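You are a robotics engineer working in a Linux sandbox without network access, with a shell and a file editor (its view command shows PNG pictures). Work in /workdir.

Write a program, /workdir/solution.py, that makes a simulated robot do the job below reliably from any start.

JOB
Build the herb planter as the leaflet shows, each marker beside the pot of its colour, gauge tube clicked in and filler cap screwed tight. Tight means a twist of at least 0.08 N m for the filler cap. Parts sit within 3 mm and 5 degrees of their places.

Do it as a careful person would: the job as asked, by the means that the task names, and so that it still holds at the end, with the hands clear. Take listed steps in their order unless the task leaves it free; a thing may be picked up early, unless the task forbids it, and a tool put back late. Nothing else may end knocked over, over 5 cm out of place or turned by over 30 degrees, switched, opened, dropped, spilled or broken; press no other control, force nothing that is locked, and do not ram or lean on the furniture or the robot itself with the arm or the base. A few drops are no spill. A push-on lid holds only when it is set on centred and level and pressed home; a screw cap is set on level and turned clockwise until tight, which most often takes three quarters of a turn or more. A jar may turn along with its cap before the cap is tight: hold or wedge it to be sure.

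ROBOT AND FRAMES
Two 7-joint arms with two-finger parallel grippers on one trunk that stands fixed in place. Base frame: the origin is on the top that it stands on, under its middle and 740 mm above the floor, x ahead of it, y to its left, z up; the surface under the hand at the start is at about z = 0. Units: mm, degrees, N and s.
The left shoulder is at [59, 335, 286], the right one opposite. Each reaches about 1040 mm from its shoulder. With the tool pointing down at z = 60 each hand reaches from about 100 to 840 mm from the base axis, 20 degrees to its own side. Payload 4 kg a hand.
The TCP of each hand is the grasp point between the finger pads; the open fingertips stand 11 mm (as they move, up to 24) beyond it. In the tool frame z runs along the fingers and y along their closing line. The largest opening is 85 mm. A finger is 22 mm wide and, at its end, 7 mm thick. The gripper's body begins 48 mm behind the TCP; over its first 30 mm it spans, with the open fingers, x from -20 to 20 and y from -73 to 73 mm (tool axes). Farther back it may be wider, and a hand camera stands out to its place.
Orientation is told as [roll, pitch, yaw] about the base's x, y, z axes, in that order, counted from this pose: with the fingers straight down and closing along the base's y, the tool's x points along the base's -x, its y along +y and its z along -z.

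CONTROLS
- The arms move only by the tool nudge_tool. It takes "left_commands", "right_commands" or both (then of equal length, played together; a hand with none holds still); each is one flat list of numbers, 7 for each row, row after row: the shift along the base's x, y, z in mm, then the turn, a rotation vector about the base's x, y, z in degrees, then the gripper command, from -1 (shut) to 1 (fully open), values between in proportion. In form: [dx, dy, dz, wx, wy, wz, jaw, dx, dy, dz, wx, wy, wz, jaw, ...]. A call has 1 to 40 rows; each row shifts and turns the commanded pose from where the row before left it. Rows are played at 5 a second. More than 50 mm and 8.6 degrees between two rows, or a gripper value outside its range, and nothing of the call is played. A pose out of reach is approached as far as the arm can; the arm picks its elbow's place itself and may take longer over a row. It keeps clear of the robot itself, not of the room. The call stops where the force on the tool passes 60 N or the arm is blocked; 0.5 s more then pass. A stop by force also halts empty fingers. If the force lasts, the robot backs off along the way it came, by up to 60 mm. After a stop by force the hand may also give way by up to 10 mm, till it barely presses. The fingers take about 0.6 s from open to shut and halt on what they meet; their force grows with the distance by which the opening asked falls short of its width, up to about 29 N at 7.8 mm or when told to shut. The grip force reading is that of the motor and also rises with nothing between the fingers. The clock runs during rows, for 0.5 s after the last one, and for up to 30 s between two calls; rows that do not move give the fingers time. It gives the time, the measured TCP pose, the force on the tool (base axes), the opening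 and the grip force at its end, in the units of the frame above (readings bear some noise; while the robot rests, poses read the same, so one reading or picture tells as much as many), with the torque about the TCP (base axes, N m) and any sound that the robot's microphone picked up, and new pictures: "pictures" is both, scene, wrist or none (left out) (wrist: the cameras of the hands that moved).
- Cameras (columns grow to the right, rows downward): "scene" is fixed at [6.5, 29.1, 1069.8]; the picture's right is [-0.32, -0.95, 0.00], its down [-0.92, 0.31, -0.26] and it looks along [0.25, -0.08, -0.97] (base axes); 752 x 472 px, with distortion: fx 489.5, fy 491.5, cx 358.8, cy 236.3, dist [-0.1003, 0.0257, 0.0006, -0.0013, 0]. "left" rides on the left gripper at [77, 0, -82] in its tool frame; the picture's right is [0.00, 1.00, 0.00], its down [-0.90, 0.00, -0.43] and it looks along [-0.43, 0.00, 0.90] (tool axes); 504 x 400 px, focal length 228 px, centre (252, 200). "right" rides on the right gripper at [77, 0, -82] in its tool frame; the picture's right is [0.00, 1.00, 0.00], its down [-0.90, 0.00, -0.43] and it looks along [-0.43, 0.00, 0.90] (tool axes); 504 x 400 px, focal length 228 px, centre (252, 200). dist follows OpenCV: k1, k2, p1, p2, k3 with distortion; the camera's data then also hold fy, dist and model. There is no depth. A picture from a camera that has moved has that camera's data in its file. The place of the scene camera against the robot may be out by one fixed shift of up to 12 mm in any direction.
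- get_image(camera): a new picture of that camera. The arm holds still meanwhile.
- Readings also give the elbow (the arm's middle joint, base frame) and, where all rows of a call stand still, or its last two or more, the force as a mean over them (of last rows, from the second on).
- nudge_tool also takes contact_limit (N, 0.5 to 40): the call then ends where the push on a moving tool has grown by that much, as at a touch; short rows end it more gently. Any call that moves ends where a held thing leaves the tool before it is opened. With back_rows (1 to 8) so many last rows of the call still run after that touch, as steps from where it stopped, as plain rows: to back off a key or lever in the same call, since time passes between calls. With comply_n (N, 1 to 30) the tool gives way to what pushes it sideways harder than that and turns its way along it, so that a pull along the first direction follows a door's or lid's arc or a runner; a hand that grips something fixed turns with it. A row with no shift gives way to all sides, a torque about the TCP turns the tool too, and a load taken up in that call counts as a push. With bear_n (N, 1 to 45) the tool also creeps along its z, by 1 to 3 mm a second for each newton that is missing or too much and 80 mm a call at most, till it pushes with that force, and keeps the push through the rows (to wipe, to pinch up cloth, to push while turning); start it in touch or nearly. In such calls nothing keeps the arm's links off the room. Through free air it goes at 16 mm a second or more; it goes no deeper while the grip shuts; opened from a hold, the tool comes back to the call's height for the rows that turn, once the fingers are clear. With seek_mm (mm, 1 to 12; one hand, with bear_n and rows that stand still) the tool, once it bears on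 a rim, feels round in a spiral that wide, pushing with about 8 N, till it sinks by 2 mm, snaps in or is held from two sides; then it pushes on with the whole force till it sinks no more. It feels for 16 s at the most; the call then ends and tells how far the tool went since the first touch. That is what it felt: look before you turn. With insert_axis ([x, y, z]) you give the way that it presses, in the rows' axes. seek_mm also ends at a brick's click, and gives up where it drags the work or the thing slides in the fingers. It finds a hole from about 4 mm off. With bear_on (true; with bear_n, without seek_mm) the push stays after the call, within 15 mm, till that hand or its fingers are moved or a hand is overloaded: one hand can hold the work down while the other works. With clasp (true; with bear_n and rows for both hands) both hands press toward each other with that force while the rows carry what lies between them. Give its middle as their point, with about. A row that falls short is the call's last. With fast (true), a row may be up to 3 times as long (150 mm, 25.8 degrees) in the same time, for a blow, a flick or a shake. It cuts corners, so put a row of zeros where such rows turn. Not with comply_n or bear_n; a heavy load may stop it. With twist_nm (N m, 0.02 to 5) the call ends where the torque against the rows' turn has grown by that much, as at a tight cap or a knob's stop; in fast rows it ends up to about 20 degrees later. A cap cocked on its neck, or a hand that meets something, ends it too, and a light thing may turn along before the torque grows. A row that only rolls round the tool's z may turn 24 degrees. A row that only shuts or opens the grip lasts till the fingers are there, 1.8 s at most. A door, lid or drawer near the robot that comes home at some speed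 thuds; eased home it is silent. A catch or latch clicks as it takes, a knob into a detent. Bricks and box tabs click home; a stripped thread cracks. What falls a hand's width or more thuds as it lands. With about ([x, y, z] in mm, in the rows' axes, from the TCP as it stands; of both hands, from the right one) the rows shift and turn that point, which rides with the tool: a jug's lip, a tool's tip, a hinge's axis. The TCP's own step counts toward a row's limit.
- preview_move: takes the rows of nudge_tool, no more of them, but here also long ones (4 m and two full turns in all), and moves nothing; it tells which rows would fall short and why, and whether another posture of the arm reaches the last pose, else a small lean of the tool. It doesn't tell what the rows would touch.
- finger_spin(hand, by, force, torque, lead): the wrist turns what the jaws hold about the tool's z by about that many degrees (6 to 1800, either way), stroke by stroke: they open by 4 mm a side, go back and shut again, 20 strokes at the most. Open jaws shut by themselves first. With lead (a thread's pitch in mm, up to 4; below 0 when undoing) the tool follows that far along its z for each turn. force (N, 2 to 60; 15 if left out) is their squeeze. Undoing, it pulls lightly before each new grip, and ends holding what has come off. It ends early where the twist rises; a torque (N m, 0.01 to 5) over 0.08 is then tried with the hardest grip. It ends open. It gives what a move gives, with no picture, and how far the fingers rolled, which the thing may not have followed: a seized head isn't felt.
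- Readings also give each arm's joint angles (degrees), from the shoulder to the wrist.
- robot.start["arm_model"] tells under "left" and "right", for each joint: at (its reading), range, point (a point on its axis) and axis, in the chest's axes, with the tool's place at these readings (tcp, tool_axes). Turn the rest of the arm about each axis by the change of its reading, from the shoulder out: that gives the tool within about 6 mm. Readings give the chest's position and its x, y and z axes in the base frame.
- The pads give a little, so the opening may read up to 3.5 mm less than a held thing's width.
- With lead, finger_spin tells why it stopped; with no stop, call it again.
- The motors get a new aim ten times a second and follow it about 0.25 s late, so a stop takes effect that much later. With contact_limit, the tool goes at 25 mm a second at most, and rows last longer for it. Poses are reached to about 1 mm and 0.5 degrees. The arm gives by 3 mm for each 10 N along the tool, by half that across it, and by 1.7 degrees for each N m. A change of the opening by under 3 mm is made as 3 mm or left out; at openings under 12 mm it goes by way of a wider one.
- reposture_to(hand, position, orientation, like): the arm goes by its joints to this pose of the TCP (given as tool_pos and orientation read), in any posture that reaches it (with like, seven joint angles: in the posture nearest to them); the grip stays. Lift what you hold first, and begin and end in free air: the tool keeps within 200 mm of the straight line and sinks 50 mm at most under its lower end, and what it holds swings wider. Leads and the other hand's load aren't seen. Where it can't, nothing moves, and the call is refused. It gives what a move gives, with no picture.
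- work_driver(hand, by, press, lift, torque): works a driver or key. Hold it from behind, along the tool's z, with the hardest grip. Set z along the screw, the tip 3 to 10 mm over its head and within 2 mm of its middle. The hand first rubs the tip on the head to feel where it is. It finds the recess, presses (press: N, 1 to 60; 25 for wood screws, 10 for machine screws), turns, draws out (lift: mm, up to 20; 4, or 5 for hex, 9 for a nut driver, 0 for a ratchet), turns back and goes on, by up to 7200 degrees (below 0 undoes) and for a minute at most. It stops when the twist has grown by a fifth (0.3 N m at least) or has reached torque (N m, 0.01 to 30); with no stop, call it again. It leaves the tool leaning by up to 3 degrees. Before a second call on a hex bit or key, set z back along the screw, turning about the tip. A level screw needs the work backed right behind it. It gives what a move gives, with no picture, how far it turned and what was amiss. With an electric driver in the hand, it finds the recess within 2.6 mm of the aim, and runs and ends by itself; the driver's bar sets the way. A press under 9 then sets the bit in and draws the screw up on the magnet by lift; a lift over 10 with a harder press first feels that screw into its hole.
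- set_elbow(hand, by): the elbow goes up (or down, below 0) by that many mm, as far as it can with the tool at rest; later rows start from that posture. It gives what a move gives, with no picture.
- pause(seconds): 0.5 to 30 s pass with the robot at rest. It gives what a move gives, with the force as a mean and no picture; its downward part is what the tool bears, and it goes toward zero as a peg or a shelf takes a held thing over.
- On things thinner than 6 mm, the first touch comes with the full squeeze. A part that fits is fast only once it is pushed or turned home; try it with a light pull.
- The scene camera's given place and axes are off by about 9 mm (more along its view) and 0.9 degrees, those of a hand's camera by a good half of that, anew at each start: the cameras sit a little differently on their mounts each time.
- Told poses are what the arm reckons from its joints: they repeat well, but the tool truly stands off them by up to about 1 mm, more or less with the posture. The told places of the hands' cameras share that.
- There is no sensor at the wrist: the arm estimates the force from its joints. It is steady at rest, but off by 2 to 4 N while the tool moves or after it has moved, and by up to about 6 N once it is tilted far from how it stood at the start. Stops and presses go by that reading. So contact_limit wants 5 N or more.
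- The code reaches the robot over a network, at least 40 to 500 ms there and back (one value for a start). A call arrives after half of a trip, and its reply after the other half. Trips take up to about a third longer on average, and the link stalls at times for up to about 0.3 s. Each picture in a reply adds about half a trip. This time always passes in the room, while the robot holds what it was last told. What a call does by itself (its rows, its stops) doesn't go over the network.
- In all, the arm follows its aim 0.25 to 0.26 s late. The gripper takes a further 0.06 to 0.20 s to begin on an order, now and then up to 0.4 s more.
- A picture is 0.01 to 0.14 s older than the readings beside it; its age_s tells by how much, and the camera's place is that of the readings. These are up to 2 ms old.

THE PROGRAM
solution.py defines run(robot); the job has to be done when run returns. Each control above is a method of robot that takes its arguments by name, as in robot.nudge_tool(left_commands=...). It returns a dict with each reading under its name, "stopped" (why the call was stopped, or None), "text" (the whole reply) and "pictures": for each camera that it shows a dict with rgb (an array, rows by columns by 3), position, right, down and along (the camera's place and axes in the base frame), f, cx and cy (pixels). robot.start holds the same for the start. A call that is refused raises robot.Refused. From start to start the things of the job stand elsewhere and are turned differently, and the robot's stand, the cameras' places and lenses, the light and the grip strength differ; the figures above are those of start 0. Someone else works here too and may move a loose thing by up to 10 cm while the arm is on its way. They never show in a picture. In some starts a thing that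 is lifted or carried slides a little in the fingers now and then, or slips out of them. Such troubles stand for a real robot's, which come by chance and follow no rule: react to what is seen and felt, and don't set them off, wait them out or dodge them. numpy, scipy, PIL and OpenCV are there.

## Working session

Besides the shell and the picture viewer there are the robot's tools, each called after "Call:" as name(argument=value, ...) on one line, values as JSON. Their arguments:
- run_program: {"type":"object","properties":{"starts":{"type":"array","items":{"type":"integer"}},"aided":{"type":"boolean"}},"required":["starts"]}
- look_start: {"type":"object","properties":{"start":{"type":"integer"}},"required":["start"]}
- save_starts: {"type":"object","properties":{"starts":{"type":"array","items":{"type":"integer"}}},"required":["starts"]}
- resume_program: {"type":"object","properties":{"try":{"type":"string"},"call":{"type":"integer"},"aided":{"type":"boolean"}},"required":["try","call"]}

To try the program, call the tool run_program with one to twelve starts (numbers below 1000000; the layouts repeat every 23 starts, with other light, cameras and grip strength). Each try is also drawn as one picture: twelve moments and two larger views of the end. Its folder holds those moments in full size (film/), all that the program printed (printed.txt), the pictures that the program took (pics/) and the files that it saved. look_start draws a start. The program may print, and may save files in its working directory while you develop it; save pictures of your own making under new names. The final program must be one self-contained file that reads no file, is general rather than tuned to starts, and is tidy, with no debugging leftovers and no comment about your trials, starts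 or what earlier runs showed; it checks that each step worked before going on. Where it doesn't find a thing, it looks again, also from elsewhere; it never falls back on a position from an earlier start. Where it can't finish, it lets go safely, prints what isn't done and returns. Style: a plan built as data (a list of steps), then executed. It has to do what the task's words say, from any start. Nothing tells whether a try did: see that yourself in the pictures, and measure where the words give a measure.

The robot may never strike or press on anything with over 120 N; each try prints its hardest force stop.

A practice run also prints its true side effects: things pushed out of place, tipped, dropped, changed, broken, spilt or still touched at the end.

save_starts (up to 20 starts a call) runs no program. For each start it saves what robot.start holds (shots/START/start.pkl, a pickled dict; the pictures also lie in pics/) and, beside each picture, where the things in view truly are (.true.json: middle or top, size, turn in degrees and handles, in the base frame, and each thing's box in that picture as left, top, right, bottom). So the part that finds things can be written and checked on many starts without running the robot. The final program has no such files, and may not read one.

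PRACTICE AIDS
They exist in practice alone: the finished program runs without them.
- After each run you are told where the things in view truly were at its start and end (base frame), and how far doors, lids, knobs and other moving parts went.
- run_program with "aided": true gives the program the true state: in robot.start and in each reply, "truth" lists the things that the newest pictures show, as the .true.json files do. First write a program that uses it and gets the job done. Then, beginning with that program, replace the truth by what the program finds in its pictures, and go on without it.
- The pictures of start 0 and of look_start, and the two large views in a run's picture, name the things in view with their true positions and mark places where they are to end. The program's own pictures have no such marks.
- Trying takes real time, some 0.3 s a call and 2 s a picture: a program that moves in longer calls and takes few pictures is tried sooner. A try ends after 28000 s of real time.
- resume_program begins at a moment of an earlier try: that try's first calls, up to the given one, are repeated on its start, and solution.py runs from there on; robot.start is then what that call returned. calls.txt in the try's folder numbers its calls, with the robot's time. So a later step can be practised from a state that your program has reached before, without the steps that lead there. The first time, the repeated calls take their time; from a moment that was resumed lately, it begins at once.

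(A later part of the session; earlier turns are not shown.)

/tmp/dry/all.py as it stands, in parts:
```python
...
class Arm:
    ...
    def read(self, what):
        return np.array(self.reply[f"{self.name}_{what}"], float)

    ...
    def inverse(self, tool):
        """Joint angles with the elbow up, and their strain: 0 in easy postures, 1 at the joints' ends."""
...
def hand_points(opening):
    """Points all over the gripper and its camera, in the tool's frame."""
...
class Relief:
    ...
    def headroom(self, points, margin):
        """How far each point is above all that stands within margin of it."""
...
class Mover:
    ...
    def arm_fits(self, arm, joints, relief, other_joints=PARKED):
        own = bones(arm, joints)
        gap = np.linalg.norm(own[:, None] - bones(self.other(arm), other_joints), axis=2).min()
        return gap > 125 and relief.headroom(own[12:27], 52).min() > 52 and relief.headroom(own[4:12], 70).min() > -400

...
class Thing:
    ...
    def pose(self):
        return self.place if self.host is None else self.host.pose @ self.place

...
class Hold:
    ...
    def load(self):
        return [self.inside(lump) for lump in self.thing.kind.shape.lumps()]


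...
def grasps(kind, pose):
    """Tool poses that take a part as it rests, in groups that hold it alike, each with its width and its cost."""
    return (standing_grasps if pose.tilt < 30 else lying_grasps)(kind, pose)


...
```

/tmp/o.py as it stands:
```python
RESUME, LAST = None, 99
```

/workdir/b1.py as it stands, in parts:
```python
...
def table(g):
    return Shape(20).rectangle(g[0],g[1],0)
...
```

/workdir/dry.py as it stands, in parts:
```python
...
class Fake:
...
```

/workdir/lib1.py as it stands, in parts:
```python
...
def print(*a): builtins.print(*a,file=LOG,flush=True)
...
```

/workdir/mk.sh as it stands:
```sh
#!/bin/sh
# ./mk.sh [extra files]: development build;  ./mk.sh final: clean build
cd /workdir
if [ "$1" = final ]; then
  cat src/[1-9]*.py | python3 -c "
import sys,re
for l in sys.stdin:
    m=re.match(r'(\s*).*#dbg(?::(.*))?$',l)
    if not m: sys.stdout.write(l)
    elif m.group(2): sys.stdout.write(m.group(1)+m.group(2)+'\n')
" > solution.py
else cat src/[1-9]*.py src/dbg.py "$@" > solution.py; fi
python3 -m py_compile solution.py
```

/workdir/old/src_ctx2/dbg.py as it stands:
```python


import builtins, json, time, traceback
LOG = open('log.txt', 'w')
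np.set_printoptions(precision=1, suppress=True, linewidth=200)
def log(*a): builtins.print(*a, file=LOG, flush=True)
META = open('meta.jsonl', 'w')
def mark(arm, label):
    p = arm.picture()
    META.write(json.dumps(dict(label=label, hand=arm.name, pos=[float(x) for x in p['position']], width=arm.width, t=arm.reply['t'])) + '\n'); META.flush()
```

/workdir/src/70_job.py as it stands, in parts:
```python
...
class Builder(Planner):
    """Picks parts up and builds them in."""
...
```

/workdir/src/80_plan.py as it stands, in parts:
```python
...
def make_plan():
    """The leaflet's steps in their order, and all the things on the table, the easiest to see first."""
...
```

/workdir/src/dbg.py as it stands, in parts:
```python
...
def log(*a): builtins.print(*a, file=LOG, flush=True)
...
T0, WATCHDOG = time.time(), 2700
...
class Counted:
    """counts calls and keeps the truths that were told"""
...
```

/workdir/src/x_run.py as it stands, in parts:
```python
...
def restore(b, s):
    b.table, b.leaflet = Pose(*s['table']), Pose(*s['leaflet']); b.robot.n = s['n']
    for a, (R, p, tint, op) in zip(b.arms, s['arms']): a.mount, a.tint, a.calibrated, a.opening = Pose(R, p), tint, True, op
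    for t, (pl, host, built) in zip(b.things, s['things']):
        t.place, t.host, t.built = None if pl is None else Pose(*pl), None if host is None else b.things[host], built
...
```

```bash
cd /workdir; cat src/65_grasp.py src/70_job.py src/80_plan.py
```

```text
# ---------------------------------------------------------------- choosing how to hold things

FINGER_HALF, PAD_DEPTH = 11.0, 8.0
CLEARANCES = ((12, 0), (8, 0.2), (6, 0.5), (4, 1.2), (2, 3))    # room beside the fingers in mm, and its cost
WIDE, NARROW = 20.0, 9.0                                        # by how much the fingers open round a part


@dataclass
class Hold:
    arm: Arm
    thing: Thing
    inside: Pose                # the thing's pose in the tool's frame
    width: float
    opening: float

    def tool_for(self, pose):
        return pose @ self.inside.inv()

    @property
    def load(self):
        return [self.inside(lump) for lump in self.thing.kind.shape.lumps()]


def spins(kind, pose):
    """The poses in which a part looks as it does in this one."""
    return [pose @ upright(0, 0, 0, yaw) for yaw in np.arange(0, 360, kind.period or 15)]


def standing_grasps(kind, pose):
    grip = kind.grip
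    for lean, offset in itertools.product(grip.leans, grip.offsets):
        R = tool_pose((0, 0, 0), 0, lean).R
        pad = vec(offset, 0, grip.tips + FINGER_HALF * abs(R[0, 2]) - PAD_DEPTH * R[2, 2])
        local = Pose(R, pad - R[:, 2] * (fingertip(grip.width) - PAD_DEPTH))
        tools = [pose @ upright(0, 0, 0, yaw) @ local for yaw in range(0, 360, 180 if kind.period else 15)]
        for alike in [[tool] for tool in tools] if kind.period else [tools]:
            yield alike, grip.width, abs(lean) / 20 + abs(offset) / 20


def lying_grasps(kind, pose):
    grip = kind.grip
    pad, floor = pose(UP * grip.lying_at), max(pose(kind.pivot)[2] - kind.lying[0][1], 0)
    for lean in (0, 10, 20, 30, 40):
        R = tool_pose((0, 0, 0), heading(-pose.R[:, 2]), -lean).R
        tips = pad + R[:, 2] * (floor + 1.5 + FINGER_HALF * abs(R[2, 0]) - pad[2]) / R[2, 2]
        yield [Pose(R, tips - R[:, 2] * fingertip(grip.lying_width))], grip.lying_width, abs(lean - 20) / 40


def grasps(kind, pose):
    """Tool poses that take a part as it rests, in groups that hold it alike, each with its width and its cost."""
    return (standing_grasps if pose.tilt < 30 else lying_grasps)(kind, pose)


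class Planner(Bench):
    """Finds the arm and the grasp that suit both ends of a part's way."""

    def rate(self, arm, tool, width, opening, relief):
        """The cost of holding the tool at this pose and of coming down to it; inf if that cannot be done."""
        joints, strain = arm.inverse(tool)
        if strain > 1 or arm.inverse(tool.raised(80))[1] > 1.1 or not self.arm_fits(arm, joints, relief):
            return np.inf
        hand = np.vstack([hand_points(round(width)), hand_points(round(opening))])
        fingers, body = tool(hand[hand[:, 2] > -35]), tool(hand[hand[:, 2] <= -35])
        for margin, cost in CLEARANCES:
            if relief.headroom(fingers, margin).min() > 0.5 and relief.headroom(body, margin + 6).min() > 6:
                return cost + 2 * strain + np.abs(joints - arm.joints).max() / 600
        return np.inf

    def best_goal(self, hold, goals, relief, dislike=lambda tool: 0):
        """The cost of the easiest goal to set a held part down at, and its number."""
        tools = [hold.tool_for(goal) for goal in goals]
        costs = [self.rate(hold.arm, tool, hold.width, hold.width + NARROW, relief) + dislike(tool) for tool in tools]
        return min(costs), int(np.argmin(costs))

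    def holds(self, thing, relief):
        """The ways to pick a thing up, each with its cost."""
        for arm, (tools, width, cost) in itertools.product(self.arms, grasps(thing.kind, thing.pose)):
            cost += 0.3 * (np.abs(arm.joints - PARKED).max() < 8)
            options = [(self.rate(arm, tool, width, width + gap, relief) + 0.4 * (gap == NARROW), width + gap, tool)
                       for tool in tools for gap in (WIDE, NARROW)]
            extra, opening, tool = min(options, key=lambda option: option[0])
            if extra < np.inf:
                yield cost + extra, Hold(arm, thing, tool.inv() @ thing.pose, width, opening)

    def choose(self, holds, goals, relief):
        """The best of the holds for taking its thing to one of the goals, with its cost."""
        best = np.inf, None
        for cost, hold in sorted(holds, key=lambda entry: entry[0]):
            if cost < best[0]:
                best = min(best, (cost + self.best_goal(hold, goals, relief)[0], hold), key=lambda entry: entry[0])
        return best

    def free_spots(self, thing, relief, near):
        """Spots on the table with room all round for a thing, nearest first."""
        reach = max(np.hypot(*lump[:, :2].T).max() for lump in thing.kind.shape.lumps())
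        spots = self.table(grid(-180, 320, -500, 500, 45))
        spots = spots[relief.headroom(spots, int(reach) + 30) >= 0]
        return spots[np.argsort(np.linalg.norm((spots - near)[:, :2], axis=1))]

    def vantage(self, arm, tool, spot, relief, load=()):
        """A pose turned as tool from which the camera sees spot past the fingers, best along them."""
        for ray in ((0, 0, 1), (-0.3, 0.35, 1), (-0.3, -0.35, 1), (-0.5, 0.5, 1), (-0.5, -0.5, 1), (-0.45, 0, 1)):
            sight = tool.R @ unit(vec(*ray))
            for distance in range(130, 300, 15) if sight[2] < -0.55 else ():
                pose = Pose(tool.R, spot - distance * sight - tool.R @ arm.mount.p)
                joints, strain = arm.inverse(pose)
                if strain < 1.1 and self.is_free(arm, joints, relief, load):
                    return pose
        return tool.raised(100)


# ---------------------------------------------------------------- handling

TOUCH = 6.0
PECKS = [vec(np.cos(a), np.sin(a), 0) * r for r, angles in ((1.2, (0, 180, 60, 240, 120, 300)), (2.3, range(0, 360, 30)))
         for a in np.radians(angles)]


class Builder(Planner):
    """Picks parts up and builds them in."""

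    def __init__(self, robot, things):
        super().__init__(robot, things)
        self.hold = None

    def refit(self, thing, views):
        """Fit a thing, with all that is built into it, to the pictures; gives the share of its edges that they show."""
        kind, parts = thing.kind, [part for part in self.things if part.host is thing]
        shape = Shape().join(kind.shape, vec(0, 0, 0))
        for part in parts:
            shape.join(part.kind.shape, part.place.p)
        lying = thing.pose.tilt > 30
        lean = 3 if kind is MARKER and not lying else 0
        spread = (3, 3, 1.5, lean, lean, 3 if kind.period or lying else 0)
        was = thing.place  #dbg
        thing.place, support = refine(shape, thing.pose, views, spread, blockers=self.shapes(thing, *parts), pivot=kind.pivot)
        log("    refit", thing, len(views), "support %.2f" % support, "moved", six(was, thing.place), "z %.1f" % thing.place.p[2])  #dbg
        snap("refit_%s" % thing, views[-1:], [(shape, thing.place)], blockers=self.shapes(thing, *parts))  #dbg
        return support

    def look_at(self, arm, tool, spot):
        """A view of spot with the hand turned as tool."""
        relief, load = self.skyline(), self.hold.load if self.hold else ()
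        self.travel(arm, self.vantage(arm, tool, spot, relief, load), relief, load)
        mark(arm, "vantage")  #dbg
        return self.look(arm)

    def rise_over(self, points, relief, gap):
        """By how much the points have to go up to be gap above all that is under them."""
        return max(0.0, gap - relief.headroom(points, 4).min())

    def pick(self, hold):
        arm, thing, kind = hold.arm, hold.thing, hold.thing.kind
        self.take_turn(arm)
        planned = thing.pose
        views = [self.look_at(arm, hold.tool_for(planned), planned(kind.pivot))]
        if self.gather([thing], views, planned(kind.pivot)):
            raise Lost(thing, planned.p)
        thing.place = min(spins(kind, thing.pose), key=lambda pose: -np.trace(pose.R @ planned.R.T)) if kind.period else thing.pose
        if np.linalg.norm(thing.pose(kind.pivot) - planned(kind.pivot)) > 8 or np.trace(thing.pose.R @ planned.R.T) < 2.97:
            raise Trouble(f"the {thing} is not where it was")

        arm.opening = hold.opening
        top = np.vstack([thing.pose(lump) for lump in kind.shape.lumps()])[:, 2].max()
        rise = top + 8 - hold.tool_for(thing.pose)(hand_points(round(hold.width)))[:, 2].min()
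        self.travel(arm, hold.tool_for(thing.pose).raised(rise), self.skyline())
        mark(arm, "over")  #dbg
        views.append(self.look(arm))
        self.refit(thing, views)
        score = edge_share(kind.shape, thing.pose, views[-1:], self.shapes(thing))
        log("    judge %.2f" % score)  #dbg
        told_truth(self.robot, thing.pose(kind.pivot), thing.pose)  #dbg
        if score < 0.15:
            raise Trouble(f"the {thing} is no longer under the hand")

        tool = hold.tool_for(thing.pose)
        arm.move(tool.raised(rise), step=5)
        left = arm.feel(tool, 10)
        if left > 3:
            raise Trouble(f"the fingers met something beside the {thing}")
        arm.opening = 0.0
        arm.play([], hold=4, picture=True)
        mark(arm, "shut")  #dbg
        log("    shut on %.1f" % arm.width, "left %.1f" % left, six(tool, arm.told()))  #dbg
        if not -4 < arm.width - hold.width < 2.5:
            arm.grip(hold.opening)
            raise Trouble(f"the fingers shut to {arm.width:.0f} mm on the {thing}")
        view = self.look(arm)
        was = hold.inside  #dbg
        turns = 1.5 if kind.period or thing.pose.tilt > 30 else 0
        pose, support = refine(kind.shape, thing.pose, [view], (0.3, 1, 0, turns * (kind is MARKER), 0, turns), (3, 2, 1.5, 1.5),
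                               self.shapes(thing), turn([0, 0, heading(tool.R[:, 1]) - 90]), kind.pivot)
        hold.inside, self.hold, thing.place = view.tool.inv() @ pose, hold, None
        log("    in hand support %.2f" % support, "shift in tool", hold.inside.p - was.p, rotvec_of(hold.inside.R @ was.R.T))  #dbg
        snap("shut_%s" % thing, [view], [(kind.shape, pose)])  #dbg
        arm.move(arm.aim.raised(24), step=8)

    def watch_hold(self, view):
        """See whether the held part has slid; gives the view without it."""
        hold = self.hold
        kind, pose = hold.thing.kind, view.tool @ hold.inside
        pad = hold.inside.inv()(vec(0, 0, fingertip(hold.width) - PAD_DEPTH))
        fitted = [refine(kind.shape, pose, [view], spread, radii, (), view.tool.R, pad) for spread, radii in
                  (((0, 0, 0, 0, 0, 0), (1.5,)), ((2, 0.3, 4, 0, 5, 0), (8, 6, 4, 3, 2, 1.5)))]
        log("    held %.2f / %.2f" % (fitted[0][1], fitted[1][1]), "width", hold.arm.width, six(view.tool, fitted[1][0])[:3] - hold.inside.p, rotvec_of((view.tool.inv() @ fitted[1][0]).R @ hold.inside.R.T))  #dbg
        return view.without([(kind.shape, view.tool @ hold.inside)])

    def hover(self, step):
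        """Bring the held part just over its seat; gives the seat, turned as suits the arm, and the rise above it."""
        hold, host = self.hold, step.host
        arm, relief = hold.arm, self.relief()
        seats = spins(hold.thing.kind, step.seat)
        dislike = (lambda tool: -arm.inverse(tool)[0][6] / 100) if step.finish == "screw" else (lambda tool: 0)
        cost, which = self.best_goal(hold, [host.pose @ seat for seat in seats], relief, dislike)
        if cost == np.inf:
            raise Trouble(f"the {hold.thing} cannot be set in as it is held")
        seat = seats[which]
        tool = hold.tool_for(host.pose @ seat)
        rise = self.rise_over(tool(np.vstack(hold.load)), relief, 7)
        log("    goal cost %.2f rise %.0f" % (cost, rise), arm.inverse(tool)[0])  #dbg
        views = []
        if hold.thing.kind is not DECK:
            views.append(self.watch_hold(self.look_at(arm, tool, (host.pose @ seat).p + UP * rise)))
            self.refit(host, views)
        self.travel(arm, hold.tool_for(host.pose @ seat).raised(rise), self.skyline(), hold.load)
        mark(arm, "hover")  #dbg
        views.append(self.watch_hold(self.look(arm)))
        if hold.thing.kind is not DECK:
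            self.refit(host, views)
        return seat, rise

    def insert(self, step):
        """Lower the held part into its seat; where it meets a rim, try again a little aside."""
        hold = self.hold
        arm = hold.arm
        seat, rise = self.hover(step)
        tool = hold.tool_for(step.host.pose @ seat)
        aside = turn([0, 0, heading(tool.R[:, 1]) - 90])
        for shift in [vec(0, 0, 0)] + PECKS:
            target = tool.shifted(aside @ shift)
            arm.move(Pose(arm.aim.R, (*arm.aim.p[:2], target.p[2] + rise)), target.raised(rise), step=5)
            left = arm.feel(target.raised(-4), TOUCH) - 4
            log("    lowered", shift, "left %.1f" % left, "off", six(target, arm.told()), "F", arm.read("ft_force"))  #dbg
            if left < step.slack:
                return seat
            rise = min(rise, left + 4)
        raise Trouble(f"the {hold.thing} does not go in")

    def click(self):
        arm = self.hold.arm
        z = arm.told().p[2]  #dbg
        arm.feel(arm.aim.raised(-20), 32, 1.5)
        log("    pressed by %.1f" % (z - arm.told().p[2]), arm.read("ft_force"), list(arm.reply)[:6])  #dbg

    def room_to_roll(self, way, relief):
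        """By how many degrees the hand can roll about the upright, clockwise (way -1) or back (way 1)."""
        hold = self.hold
        for angle in range(0, 280, 10):
            tool = hold.arm.aim.spun(way * (angle + 10))
            if way * hold.arm.inverse(tool)[0][6] > 125 or self.rate(hold.arm, tool, hold.width, hold.width + 12, relief) > 3:
                break
        return angle

    def screw(self):
        hold = self.hold
        arm, relief = hold.arm, self.relief()
        total, stops = 0.0, 0
        for _ in range(20):
            if self.room_to_roll(-1, relief) < 30:
                arm.grip(hold.width + 12)
                back = self.room_to_roll(1, relief)
                arm.move(arm.aim.spun(back / 2), arm.aim.spun(back))
                arm.grip(0)
                log("    regrip", back, arm.joints, arm.width, arm.told().p, "T %.2f" % arm.read("ft_torque")[2])  #dbg
            angle, before = self.room_to_roll(-1, relief), arm.told()
            stopped = arm.play([arm.aim.spun(-a) for a in range(6, angle + 1, 6)], hold=3, bear_n=8, twist_nm=0.25)
            went = (10 - rotvec_of(arm.told().R @ before.R.T)[2]) % 360 - 10
            total += went
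            stops = stops + 1 if stopped and went < 25 else int(bool(stopped))
            log("    stroke %.0f of %.0f total %.0f" % (went, angle, total), arm.told().p, arm.joints, "T %.2f" % arm.read("ft_torque")[2], arm.read("ft_force"))  #dbg
            if stops >= 4 or total > 900:
                return

    def release(self):
        """Let go and rise; gives a view of the part that was held."""
        hold = self.hold
        arm = hold.arm
        hold.thing.place, self.hold = arm.told() @ hold.inside, None
        arm.grip(hold.width + NARROW)
        log("    open T %.2f" % arm.read("ft_torque")[2])  #dbg
        arm.move(arm.aim.raised(16), arm.aim.raised(50), step=12, picture=True)
        mark(arm, "after")  #dbg
        return self.look(arm)

    def build_in(self, step):
        thing, host = step.part, step.host
        relief = self.relief(thing)
        cost, hold = self.choose(self.holds(thing, relief), spins(thing.kind, host.pose @ step.seat), relief)
        if hold is None:
            raise Trouble(f"no grasp takes the {thing} to its place")
        log("  ", hold.arm.name, "cost %.2f" % cost, "at", thing.pose.p, "lean %.0f" % (180 - hold.inside.tilt), "opening", hold.opening)  #dbg
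        self.pick(hold)
        seat = self.insert(step)
        if step.finish:
            getattr(self, step.finish)()
        view = self.release()
        goal = host.pose @ seat
        pose, support = refine(thing.kind.shape, goal, [view], (2, 2, 2, 2, 2, 2), blockers=self.shapes(thing), pivot=thing.kind.pivot)
        log("    check support %.2f judge %.2f" % (support, judge(thing.kind, thing.colour, pose, [view], self.shapes(thing))), six(goal, pose), "felt", six(goal, thing.place))  #dbg
        told_truth(self.robot, goal.p, host.pose)  #dbg
        snap("after_%s" % thing, [view], [(thing.kind.shape, goal)], blockers=self.shapes(thing))  #dbg
        thing.built = True
        if thing.kind is DECK:
            thing.place = goal
        else:
            thing.host, thing.place = host, step.seat


# ---------------------------------------------------------------- the job

@dataclass
class Step:
    part: Thing
    host: Thing
    seat: Pose                  # where the part ends, in the host's frame
    slack: float = 3.0          # how far above its seat the part may come to rest when it is lowered
    finish: str = ""


def make_plan():
    """The leaflet's steps in their order, and all the things on the table, the easiest to see first."""
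    tank, deck = Thing(TANK, "pale"), Thing(DECK, "pale")
    steps = [Step(Thing(WICK, "felt"), tank, upright(*at, TANK_FLOOR), 5) for at in POT_HOLES.values()]
    steps += [Step(Thing(FLOAT, "red"), tank, upright(*GAUGE_HOLE, TANK_FLOOR), 5),
              Step(deck, tank, upright(0, 0, TANK_RIM - DECK_LIP)),
              Step(Thing(CAP, "blue"), deck, upright(*FILLER_NECK, DECK_TOP), 8.5, "screw"),
              Step(Thing(TUBE, "pale"), deck, upright(*GAUGE_HOLE, DECK_TOP - 6.5), 5, "click")]
    steps += [Step(Thing(POT, colour), deck, upright(*at, DECK_TOP - 28.4), 6) for colour, at in POT_HOLES.items()]
    steps += [Step(Thing(DOME, "pale"), deck, upright(*at, DECK_TOP + 14), 6) for at in POT_HOLES.values()]
    steps += [Step(Thing(MARKER, colour), deck, upright(*at, DECK_TOP - 15), 6) for colour, at in MARKER_HOLES.items()]
    things = [tank, Thing(FLOAT_RACK, "wood"), Thing(MARKER_RACK, "wood")] + [step.part for step in steps]
    order = [TANK, DECK, FLOAT_RACK, MARKER_RACK, POT, CAP, FLOAT, DOME, TUBE, MARKER, WICK]
    return steps, sorted(things, key=lambda thing: order.index(thing.kind))
```

```bash
cd /workdir; cat src/dbg.py src/x_run.py dry.py ov.py
```

```text
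import builtins, json, time, traceback, pickle
LOG = open('log.txt', 'w')
np.set_printoptions(precision=1, suppress=True, linewidth=200, legacy='1.25')
def log(*a): builtins.print(*a, file=LOG, flush=True)
META = open('meta.jsonl', 'w')
def mark(arm, label):
    p = arm.picture()
    META.write(json.dumps(dict(label=label, hand=arm.name, pos=[float(x) for x in p['position']], width=arm.width, t=arm.reply['t'], seat=seat(arm).tolist())) + '\n'); META.flush()
def seat(arm):
    d = MOUNT.inv() @ arm.mount; return np.r_[d.p, rotvec_of(d.R)]
def six(a, b):
    """pose b in the frame of a"""
    d = a.inv() @ b; return np.r_[d.p, rotvec_of(d.R)]
SNAPS = [0]
T0, WATCHDOG = time.time(), 2700
def snap(label, views, items, k=2, blockers=()):
    for v in views:
        im = np.clip(255 * (v.rgb / 255.) ** .7, 0, 255).astype(np.uint8)
        im = cv2.resize(im, None, fx=k, fy=k, interpolation=cv2.INTER_CUBIC)
        for i, (shape, pose) in enumerate(items):
            P, n = seen_outline(shape, pose, v, blockers); P = P[P[:, 2] > 20]; P = P[v.clear[v.lookup(P)] > 0]
            for p in v.pixels(P):
                cv2.circle(im, tuple(np.int32(((p + .5) * k - .5) * 8)), 3 * k, (255, 0, 0) if i == 0 else (0, 255, 255), -1, cv2.LINE_AA, 3)
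        SNAPS[0] += 1
        cv2.imwrite('ov%03d_%s.jpg' % (SNAPS[0], label.replace(' ', '')), im[:, :, ::-1], [1, 88])
class Counted:
    """counts calls and keeps the truths that were told"""
    def __init__(s, robot): s.r = robot; s.n = 0; s.start = robot.start; s.Refused = robot.Refused; s.t = robot.start['t']; s.truth = []; s.sounds = []
    def __getattr__(s, name):
        f = getattr(s.r, name)
        def call(**k):
            s.n += 1
            if s.n > 1100 or time.time() - T0 > WATCHDOG: log('WATCHDOG', s.n, time.time() - T0); raise SystemExit
            r = f(**k); s.t = r.get('t', s.t)
            if r.get('truth'): s.truth = r['truth']
            odd = [l for l in r.get('text', '').split('\n') if not l.startswith(('left_', 'right_', 'chest', 't:', 'truth', 'right joints', 'left joints', 'taken')) and l.strip()]
            if odd: log('      [%d %s t=%.0f] %s' % (s.n, name, s.t, ' | '.join(odd).replace("the force on the tool changed by as much as was asked; the commanded pose now lies on the row's line, as far along as the tool got", 'TOUCH')[:230]))
            return r
        return call
def told_truth(robot, near, frame=Pose()):
    for t in robot.truth:
        if np.hypot(*(vec(*t['centre'])[:2] - near[:2])) < 25: log('      truth', t['name'], frame.inv()(t['centre']), round(wrap(t['yaw'] - frame.yaw)), t.get('tilt'))


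def state_of(b):
    return dict(table=(b.table.R, b.table.p), leaflet=(b.leaflet.R, b.leaflet.p), n=b.robot.n,
                arms=[(a.mount.R, a.mount.p, a.tint, a.opening) for a in b.arms],
                things=[(None if t.place is None else (t.place.R, t.place.p), b.things.index(t.host) if t.host else None, t.built) for t in b.things])
def restore(b, s):
    b.table, b.leaflet = Pose(*s['table']), Pose(*s['leaflet']); b.robot.n = s['n']
    for a, (R, p, tint, op) in zip(b.arms, s['arms']): a.mount, a.tint, a.calibrated, a.opening = Pose(R, p), tint, True, op
    for t, (pl, host, built) in zip(b.things, s['things']):
        t.place, t.host, t.built = None if pl is None else Pose(*pl), None if host is None else b.things[host], built
def run(robot):
    import signal
    try: signal.alarm(WATCHDOG + 120)
    except Exception: pass
    robot = Counted(robot)
    steps, things = make_plan()
    b = Builder(robot, things)
    if RESUME: restore(b, pickle.load(open('/workdir/runs/%s/state%02d.pkl' % RESUME, 'rb')))
    else: b.survey()
    for i, step in enumerate(steps):
        if step.part.built: continue
        pickle.dump(state_of(b), open('state%02d.pkl' % i, 'wb'))
        for attempt in range(2):
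            log('STEP', i, step.part, 'call', robot.n, 't %.0f cpu %.0f real %.0f' % (robot.t, time.process_time(), time.time() - T0))
            try:
                b.build_in(step); break
            except Trouble as e:
                log('  TROUBLE', e)
                if b.hold: return
        else: return
        if i == LAST: break
    for a in b.arms: b.take_turn(a)
    log('END', robot.n, robot.t)
"""kinematic dry run: python3 dry.py RUN STATE  (no pictures; vision is taken as right)"""
import sys,os,pickle,time,glob,subprocess
os.makedirs('/tmp/dry',exist_ok=True); os.chdir('/tmp/dry')
src=''.join(open(f).read() for f in sorted(glob.glob('/workdir/src/[1-9]*.py'))+['/workdir/src/dbg.py','/workdir/src/x_run.py'])
open('/tmp/dry/all.py','w').write(src)
exec(compile(src,'/tmp/dry/all.py','exec'))
snap=mark=told_truth=lambda *a,**k:None
class Fake:
    class Refused(Exception): pass
    def __init__(s):
        s.start={'t':0.}; s.t=0.; s.pose={}; s.w={'left':85.,'right':85.}; s.b=None; s.spun=0; s.worst=0
        s.kin={}
        for h in ('left','right'):
            a=object.__new__(Arm); a.side=1 if h=='left' else -1; a.shoulder=vec(60,330*a.side,285.7); a.signs=vec(-a.side,1,-a.side,1,-a.side,1,-a.side)
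            s.kin[h]=a; s.pose[h]=a.forward(PARKED)[2]
        s.start=s.reply()
    def reply(s,stopped=None):
        r={'t':s.t,'stopped':stopped,'text':'','pictures':{},'sound':'a click'}
        for h,p in s.pose.items():
            q,st=s.kin[h].inverse(p); s.worst=max(s.worst,st)
            r.update({h+'_tool_pos':p.p.copy(),h+'_orientation':Rotation.from_matrix(p.R@TOOL_DOWN).as_euler('xyz',degrees=True),h+'_gripper_width':s.w[h],h+'_joint angles':q*s.kin[h].signs,h+'_ft_force':np.zeros(3),h+'_ft_torque':vec(0,0,0.5*(s.spun>=540 and s.w[h]<45))})
        return r
    def nudge_tool(s,left_commands=None,right_commands=None,**k):
        h='left' if left_commands else 'right'; rows=np.reshape(left_commands or right_commands,(-1,7)); assert 1<=len(rows)<=40
        stopped=None
        for r in rows:
            assert np.linalg.norm(r[:3])<=50 and np.linalg.norm(r[3:6])<=8.6 and abs(r[6])<=1,r
            if 'twist_nm' in k:
                s.spun-=r[5]
                if s.spun>540: stopped='torque'; break
            if 'contact_limit' in k and s.floor is not None and s.pose[h].p[2]+r[2]<s.floor: s.pose[h]=Pose(s.pose[h].R,(*s.pose[h].p[:2],s.floor)); stopped='touch'; break
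            s.pose[h]=Pose(turn(r[3:6])@s.pose[h].R,s.pose[h].p+r[:3]); s.t+=.2
        s.w[h]=max((rows[-1][6]+1)*42.5,s.width if rows[-1][6]<-.99 else 0); s.t+=.9
        return s.reply(stopped)
    def reposture_to(s,hand,position,orientation,like):
        q0=s.kin[hand].inverse(s.pose[hand])[0]
        s.pose[hand]=Pose(Rotation.from_euler('xyz',orientation,degrees=True).as_matrix()@TOOL_DOWN,position)
        s.t+=1.5+np.abs(s.kin[hand].inverse(s.pose[hand])[0]-q0).max()/19
        return s.reply()
    def pause(s,seconds): s.t+=seconds; return s.reply()
class FV:
    def __init__(s,arm): s.arm=arm; s.tool=arm.told()
    def without(s,*a): return s
    def shows(s,p): return np.ones(np.shape(p)[:-1],bool)
refine=lambda shape,pose,*a,**k:(pose,.7)
edge_share=judge=lambda *a,**k:.7
Bench.look=lambda self,arm:FV(arm)
Bench.gather=lambda self,*a,**k:[]
_pick=Builder.pick
def pick(self,hold): self.robot.r.width=hold.width; self.robot.r.floor=None; return _pick(self,hold)
Builder.pick=pick
_feel=Arm.feel
def feel(self,target,force,step=3.): self.robot.r.floor=target.p[2]+4 if force==TOUCH else None; return _feel(self,target,force,step)
Arm.feel=feel
if __name__=='__main__':
  for arg in sys.argv[1:]:
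    run_,_,n=arg.partition(':'); RESUME,LAST=(run_,int(n or 0)),99
    LOG=open('/tmp/dry/%s.txt'%run_,'w'); f=Fake(); t0=time.time(); run(f)
    L=open('/tmp/dry/%s.txt'%run_).read().split('\n')
    cost=[l.split() for l in L if ' cost ' in l and 'goal' not in l]
    print(run_,'%.0fs'%(time.time()-t0),'sim %.0f'%f.t,'strain %.1f'%f.worst,L[-2][:60],' '.join(c[0][0]+c[2][:3] for c in cost))
    for i,l in enumerate(L):
        if 'TROUBLE' in l or 'stand aside' in l: print('    ',[x for x in L[:i] if x.startswith('STEP')][-1].split('call')[0],l.strip())
import sys,glob
from tools import *
run=sys.argv[1]; fs=[]
for a in sys.argv[2:]:
    if a.startswith('-'): continue
    fs+=sorted(glob.glob(f'runs/{run}/ov{int(a):03d}*' if a.isdigit() else f'runs/{run}/ov*{a}*'))
ims=[rd(f) for f in fs]
def centre(im,sz):
    m=(im[...,0]>200)&(im[...,1]<70)&(im[...,2]<70); ys,xs=np.nonzero(m)
    c=(np.median(xs),np.median(ys)) if len(xs) else (im.shape[1]/2,im.shape[0]/2)
    return cv2.getRectSubPix(im,(sz,sz),c)
crop=[int(a[2:]) for a in sys.argv if a.startswith('-c')]; cols=[int(a[2:]) for a in sys.argv if a.startswith('-n')]; sc=[float(a[2:]) for a in sys.argv if a.startswith('-s')]
if crop: ims=[centre(i,crop[0]) for i in ims]
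else: ims=[i[:int(i.shape[0]*.85)] for i in ims]
if sc: ims=[cv2.resize(i,None,fx=sc[0],fy=sc[0],interpolation=cv2.INTER_AREA if sc[0]<1 else cv2.INTER_CUBIC) for i in ims]
ims=[cv2.putText(i.copy(),f.split('/')[-1][2:-4],(3,12),0,.42,(255,255,0),1) for i,f in zip(ims,fs)]
save('a',tile(ims,cols[0] if cols else 3))
```

View /workdir/start0/pics/000_scene.png

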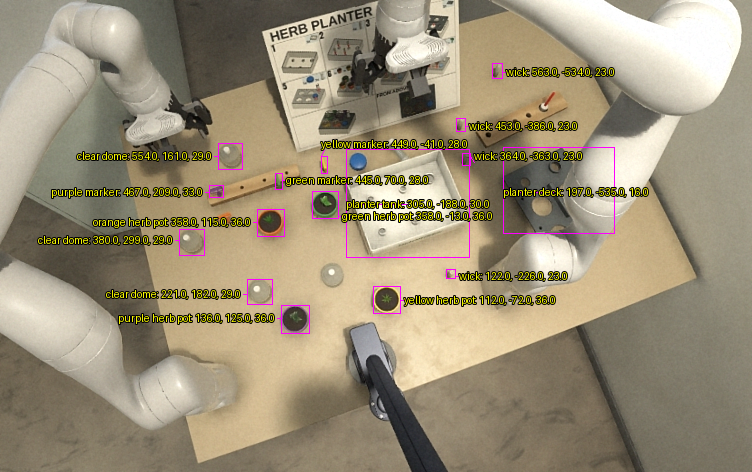

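```bash
cd /workdir; ls runs | tail -20; ls runs/014_start0 | head -80; grep -n "STEP" runs/014_start0/log.txt | head; ls shots | head -30; cat tools.py | head -30
```

```text
003_start0
004_start0
005_start0
006_start0
007_start0
007_start17
007_start4
007_start7
008_start17
008_start2
008_start7
008_start9
009_start0
010_start0
011_start0
012_start0
012_start17
012_start4
013_start0
014_start0
calls.txt
film
film.png
log.txt
meta.jsonl
ov001_survey.jpg
ov002_survey.jpg
ov003_survey.jpg
ov004_survey.jpg
ov005_survey.jpg
ov006_survey.jpg
ov007_survey.jpg
ov008_survey.jpg
ov009_survey.jpg
ov010_survey.jpg
ov011_survey.jpg
ov012_survey.jpg
ov013_survey.jpg
ov014_survey.jpg
ov015_survey.jpg
ov016_survey.jpg
ov017_survey.jpg
ov018_refit_wick.jpg
ov019_shut_wick.jpg
ov020_refit_tank.jpg
ov021_refit_tank.jpg
ov022_after_wick.jpg
ov023_refit_wick.jpg
ov024_shut_wick.jpg
ov025_refit_tank.jpg
ov026_refit_tank.jpg
ov027_after_wick.jpg
ov028_refit_wick.jpg
ov029_shut_wick.jpg
ov030_refit_tank.jpg
ov031_refit_tank.jpg
ov032_after_wick.jpg
ov033_refit_wick.jpg
ov034_shut_wick.jpg
ov035_refit_tank.jpg
ov036_refit_tank.jpg
ov037_after_wick.jpg
ov038_refit_float.jpg
ov039_shut_float.jpg
ov040_refit_tank.jpg
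ov041_refit_tank.jpg
ov042_after_float.jpg
ov043_refit_deck.jpg
ov044_shut_deck.jpg
ov045_after_deck.jpg
ov046_refit_fillercap.jpg
ov047_shut_fillercap.jpg
ov048_refit_deck.jpg
ov049_refit_deck.jpg
pics
printed.txt
solution.py
state00.pkl
state01.pkl
state02.pkl
state03.pkl
state04.pkl
state05.pkl
state06.pkl
23:STEP 0 wick call 54 t 169 cpu 55
41:STEP 1 wick call 69 t 234 cpu 56
59:STEP 2 wick call 85 t 271 cpu 57
77:STEP 3 wick call 101 t 303 cpu 57
95:STEP 4 float call 118 t 342 cpu 58
111:STEP 5 deck call 135 t 382 cpu 59
127:STEP 6 filler cap call 150 t 418 cpu 60
0
1
10
11
12
13
14
15
16
17
18
19
2
20
21
22
23
24
25
3
4
5
6
7
8
9
import pickle, json, numpy as np, cv2
from PIL import Image
def load(s): return pickle.load(open(f'/workdir/shots/{s}/start.pkl','rb'))
def truth(s,c='scene'): return json.load(open(f'/workdir/shots/{s}/pics/000_{c}.true.json'))['things']
def up(im,k): return cv2.resize(im,None,fx=k,fy=k,interpolation=cv2.INTER_CUBIC)
def save(n,im): Image.fromarray(im).save(f'/workdir/v/{n}.png')
def rd(p): return np.array(Image.open(p).convert('RGB'))
def tile(ims,cols):
    h=max(i.shape[0] for i in ims); w=max(i.shape[1] for i in ims)
    rows=(len(ims)+cols-1)//cols
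    o=np.zeros((rows*h,cols*w,3),np.uint8)
    for k,i in enumerate(ims):
        o[k//cols*h:k//cols*h+i.shape[0],k%cols*w:k%cols*w+i.shape[1]]=i
    return o
def ray(p,u,v):
    if 'dist' in p and p['dist'] is not None:
        K=np.array([[p['f'],0,p['cx']],[0,p.get('fy',p['f']),p['cy']],[0,0,1]])
        x,y=cv2.undistortPoints(np.array([[[u,v]]],float),K,np.array(p['dist'],float))[0,0]
    else: x,y=(u-p['cx'])/p['f'],(v-p['cy'])/p['f']
    d=np.array(p['along'])+x*np.array(p['right'])+y*np.array(p['down'])
    return np.array(p['position'],float),d/np.linalg.norm(d)
def onz(p,u,v,z=0):
    o,d=ray(p,u,v); return o+d*(z-o[2])/d[2]
def tri(rays):
    A=np.zeros((3,3));b=np.zeros(3)
    for o,d in rays:
        M=np.eye(3)-np.outer(d,d);A+=M;b+=M@o
    return np.linalg.solve(A,b)
def proj(p,X):
    X=np.asarray(X,float)-np.array(p['position'])
```

```bash
cd /workdir; git add -A src *.py mk.sh >/dev/null 2>&1; git -c user.name=me -c user.email=me@x commit -qm "state after run 014" ; sed -n 120,150p runs/014_start0/log.txt | cut -c1-220; cat > /tmp/t1.py <<'E'
exec(open('/workdir/dry.py').read().split("if __name__")[0])
f=Fake(); robot=Counted(f)
steps,things=make_plan(); b=Builder(robot,things)
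restore(b,pickle.load(open('/workdir/runs/014_start0/state06.pkl','rb')))
for t in things: print(t, None if t.place is None else (t.pose.p, round(t.pose.yaw), round(t.pose.tilt)), t.built)
step=steps[7]; thing=step.part
relief=b.relief(thing)
for arm in b.arms:
  for tools,width,cost in grasps(thing.kind,thing.pose):
    tool=tools[0]; q,st=arm.inverse(tool)
    hand=np.vstack([hand_points(round(width)),hand_points(round(width+9))])
    fingers, body = tool(hand[hand[:, 2] > -35]), tool(hand[hand[:, 2] <= -35])
    print(arm.name,q,'%.2f'%st,b.arm_fits(arm,q,relief),[ (round(float(relief.headroom(fingers,m).min()),1),round(float(relief.headroom(body,m+6).min()),1)) for m in (2,4,8)])
print(b.leaflet.p,b.table.p)
E
timeout 100 python3 /tmp/t1.py
```

```text
    held 0.65 / 0.65 width 12.0 [-0.1  0.   0.1] [ 0. -0.  0.]
      [148 nudge_tool t=414] stopped in row 8 (right hand): TOUCH
    lowered [0. 0. 0.] left -0.0 off [ 0.2 -0.2 -0.1 -0.1  0.1 -0. ] F [ 0.9 -1.2 -4.8]
    open T 0.07
    check support 0.79 judge 0.81 [-0.2 -0.1 -0.3  0.1  0.   0.1] felt [ 0.3  0.2 -0.  -0.  -0.1  0. ]
      truth planter tank [-0.3  0.1 29.6] 0 0
      truth planter deck [-0.3  0.1 68.6] 0 0
STEP 6 filler cap call 150 t 418 cpu 60
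   left cost 1.40 at [ 445.3 -121.9    0.7] lean 0 opening 60.6
   gather filler cap 0.72 [ 445.6 -122.8   -1.7] 0 0
    refit filler cap 2 support 0.71 moved [-0.1  0.   0.4 -0.   0.   0. ] z -1.2
    judge 0.61
    shut on 40.4 left -0.4 [ 0.7  0.7  1.1 -0.1  0.  -0.1]
    in hand support 0.45 shift in tool [-0.9 -0.2 -1.1] [ 0.1 -0.   0.1]
    goal cost 0.20 rise 17 [-71.   54.6   0.   59.6  -0.1  65.7 131.3]
    held 0.49 / 0.77 width 40.4 [-0.2  0.2 -0.5] [-0.   1.7 -0. ]
    refit deck 1 support 0.74 moved [-0.   0.2 -1.8  0.   0.   0.1] z 51.6
    held 0.47 / 0.65 width 40.4 [ 0.5  0.1 -1.3] [ 0.   1.7 -0. ]
    refit deck 2 support 0.72 moved [-0.4  0.5  1.3 -0.  -0.   0.1] z 52.9
      [164 nudge_tool t=452] stopped in row 6 (left hand): TOUCH
    lowered [0. 0. 0.] left 7.5 off [-0.1  0.1 -7.5  0.1 -0.   0.2] F [-0.3  0.  -2.2]
      [166 nudge_tool t=456] stopped in row 6 (left hand): TOUCH
    lowered [1.2 0.  0. ] left 4.1 off [ 0.4  0.3 -4.1  0.1 -0.1 -0.2] F [ 0.1 -0.8  0.5]
tank (array([ 304.9, -188.3,    0.4]), -90, 0) False
deck (array([ 304.9, -188.3,   53.4]), -90, 0) True
float rack (array([ 424.7, -547.6,    1.1]), 99, 0) False
marker rack (array([467.8, 129.8,   1.4]), 90, 0) False
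green pot (array([357.7, -13.3,   0.4]), 0, 0) False
purple pot (array([137.4, 124.6,   0.5]), 0, 0) False
yellow pot (array([112.5, -72.2,   0.7]), 0, 0) False
orange pot (array([358.2, 114. ,   1.3]), 0, 0) False
filler cap (array([ 445.3, -121.9,    0.7]), 0, 0) False
float (array([ 350. , -266.2,    4.4]), -90, 0) True
dome (array([222. , 181.8,   1.4]), 0, 0) False
dome (array([204.1,  20.5,   1. ]), 0, 0) False
dome (array([379.9, 298.8,   1.3]), 0, 0) False
dome (array([553.3, 160.8,   2.2]), 0, 0) False
gauge tube (array([ 469.4, -209.9,   16.1]), -70, 95) False
green marker (array([444.7,  69.9,   1.3]), -3, 0) False
purple marker (array([467.8, 208.6,   5.2]), 91, 0) False
yellow marker (array([448.8, -40.7,   1.2]), 178, 0) False
orange marker (array([402.6, 207.7,   1.2]), 94, 0) False
wick (array([ 344.8, -118.2,    4.4]), -90, 0) True
wick (array([ 344.9, -198.2,    4.4]), -90, 0) True
wick (array([ 264.8, -118.3,    4.4]), -90, 0) True
wick (array([ 264.9, -198.3,    4.4]), -90, 0) True
right [  16.    37.3    0.   117.9   -0.    24.8 -176.4] 1.31 True [(1.5, 11.6), (1.5, 11.6), (-21.3, 11.6)]
right [  15.4   34.5    0.   128.4   -6.     7.1 -169.9] 1.24 True [(-23.2, -4.5), (-23.7, -4.5), (-23.7, -4.5)]
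right [  14.5   34.9    0.   138.7 -172.6   13.6   -2.4] 2.35 True [(-26.8, -23.4), (-26.8, -23.4), (-32.6, -23.4)]
right [  13.4   40.3    0.   148.5 -175.    38.8    1.5] 2.40 False [(-31.0, -44.3), (-31.0, -44.3), (-35.8, -44.3)]
right [  11.7   54.2    0.   157.4 -174.6   71.4    4.4] 2.54 False [(-38.9, -66.3), (-39.4, -66.3), (-45.3, -66.3)]
left [ -56.1   64.7    0.    49.8   -0.    65.5 -104.3] 0.07 True [(1.5, 11.6), (1.5, 11.6), (-21.3, 11.6)]
left [-60.9  63.2   0.   54.1 -11.2  61.6 -94.2] 0.00 True [(-23.2, -4.5), (-23.7, -4.5), (-23.7, -4.5)]
left [-65.7  63.2   0.   56.7 -23.1  60.5 -83.1] 0.00 True [(-26.8, -23.4), (-26.8, -23.4), (-32.6, -23.4)]
left [-70.3  64.8   0.   57.6 -34.4  62.3 -72.4] 0.00 False [(-31.0, -44.3), (-31.0, -44.3), (-35.8, -44.3)]
left [-74.5  67.9   0.   57.  -44.4  66.4 -63.2] 0.00 False [(-38.9, -66.3), (-39.4, -66.3), (-45.3, -66.3)]
[ 517.8 -199.8    0. ] [ 337.8 -190.4    0. ]bash: git: command not found
```

```bash
cd /workdir; mkdir -p old/src_ctx3 && cp src/* old/src_ctx3/; python3 - <<'E'
import re
p='src/x_run.py'; s=open(p).read()
s=s.replace("""        for attempt in range(2):""","""        if LAST < 0: log('SURVEYED', robot.n, robot.t, 'cpu %.0f real %.0f' % (time.process_time(), time.time() - T0)); return
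        for attempt in range(2):""")
open(p,'w').write(s)
E
echo 'RESUME, LAST = None, -1' > /tmp/o.py; ./mk.sh src/x_run.py /tmp/o.py
```

```text
(no output)
```

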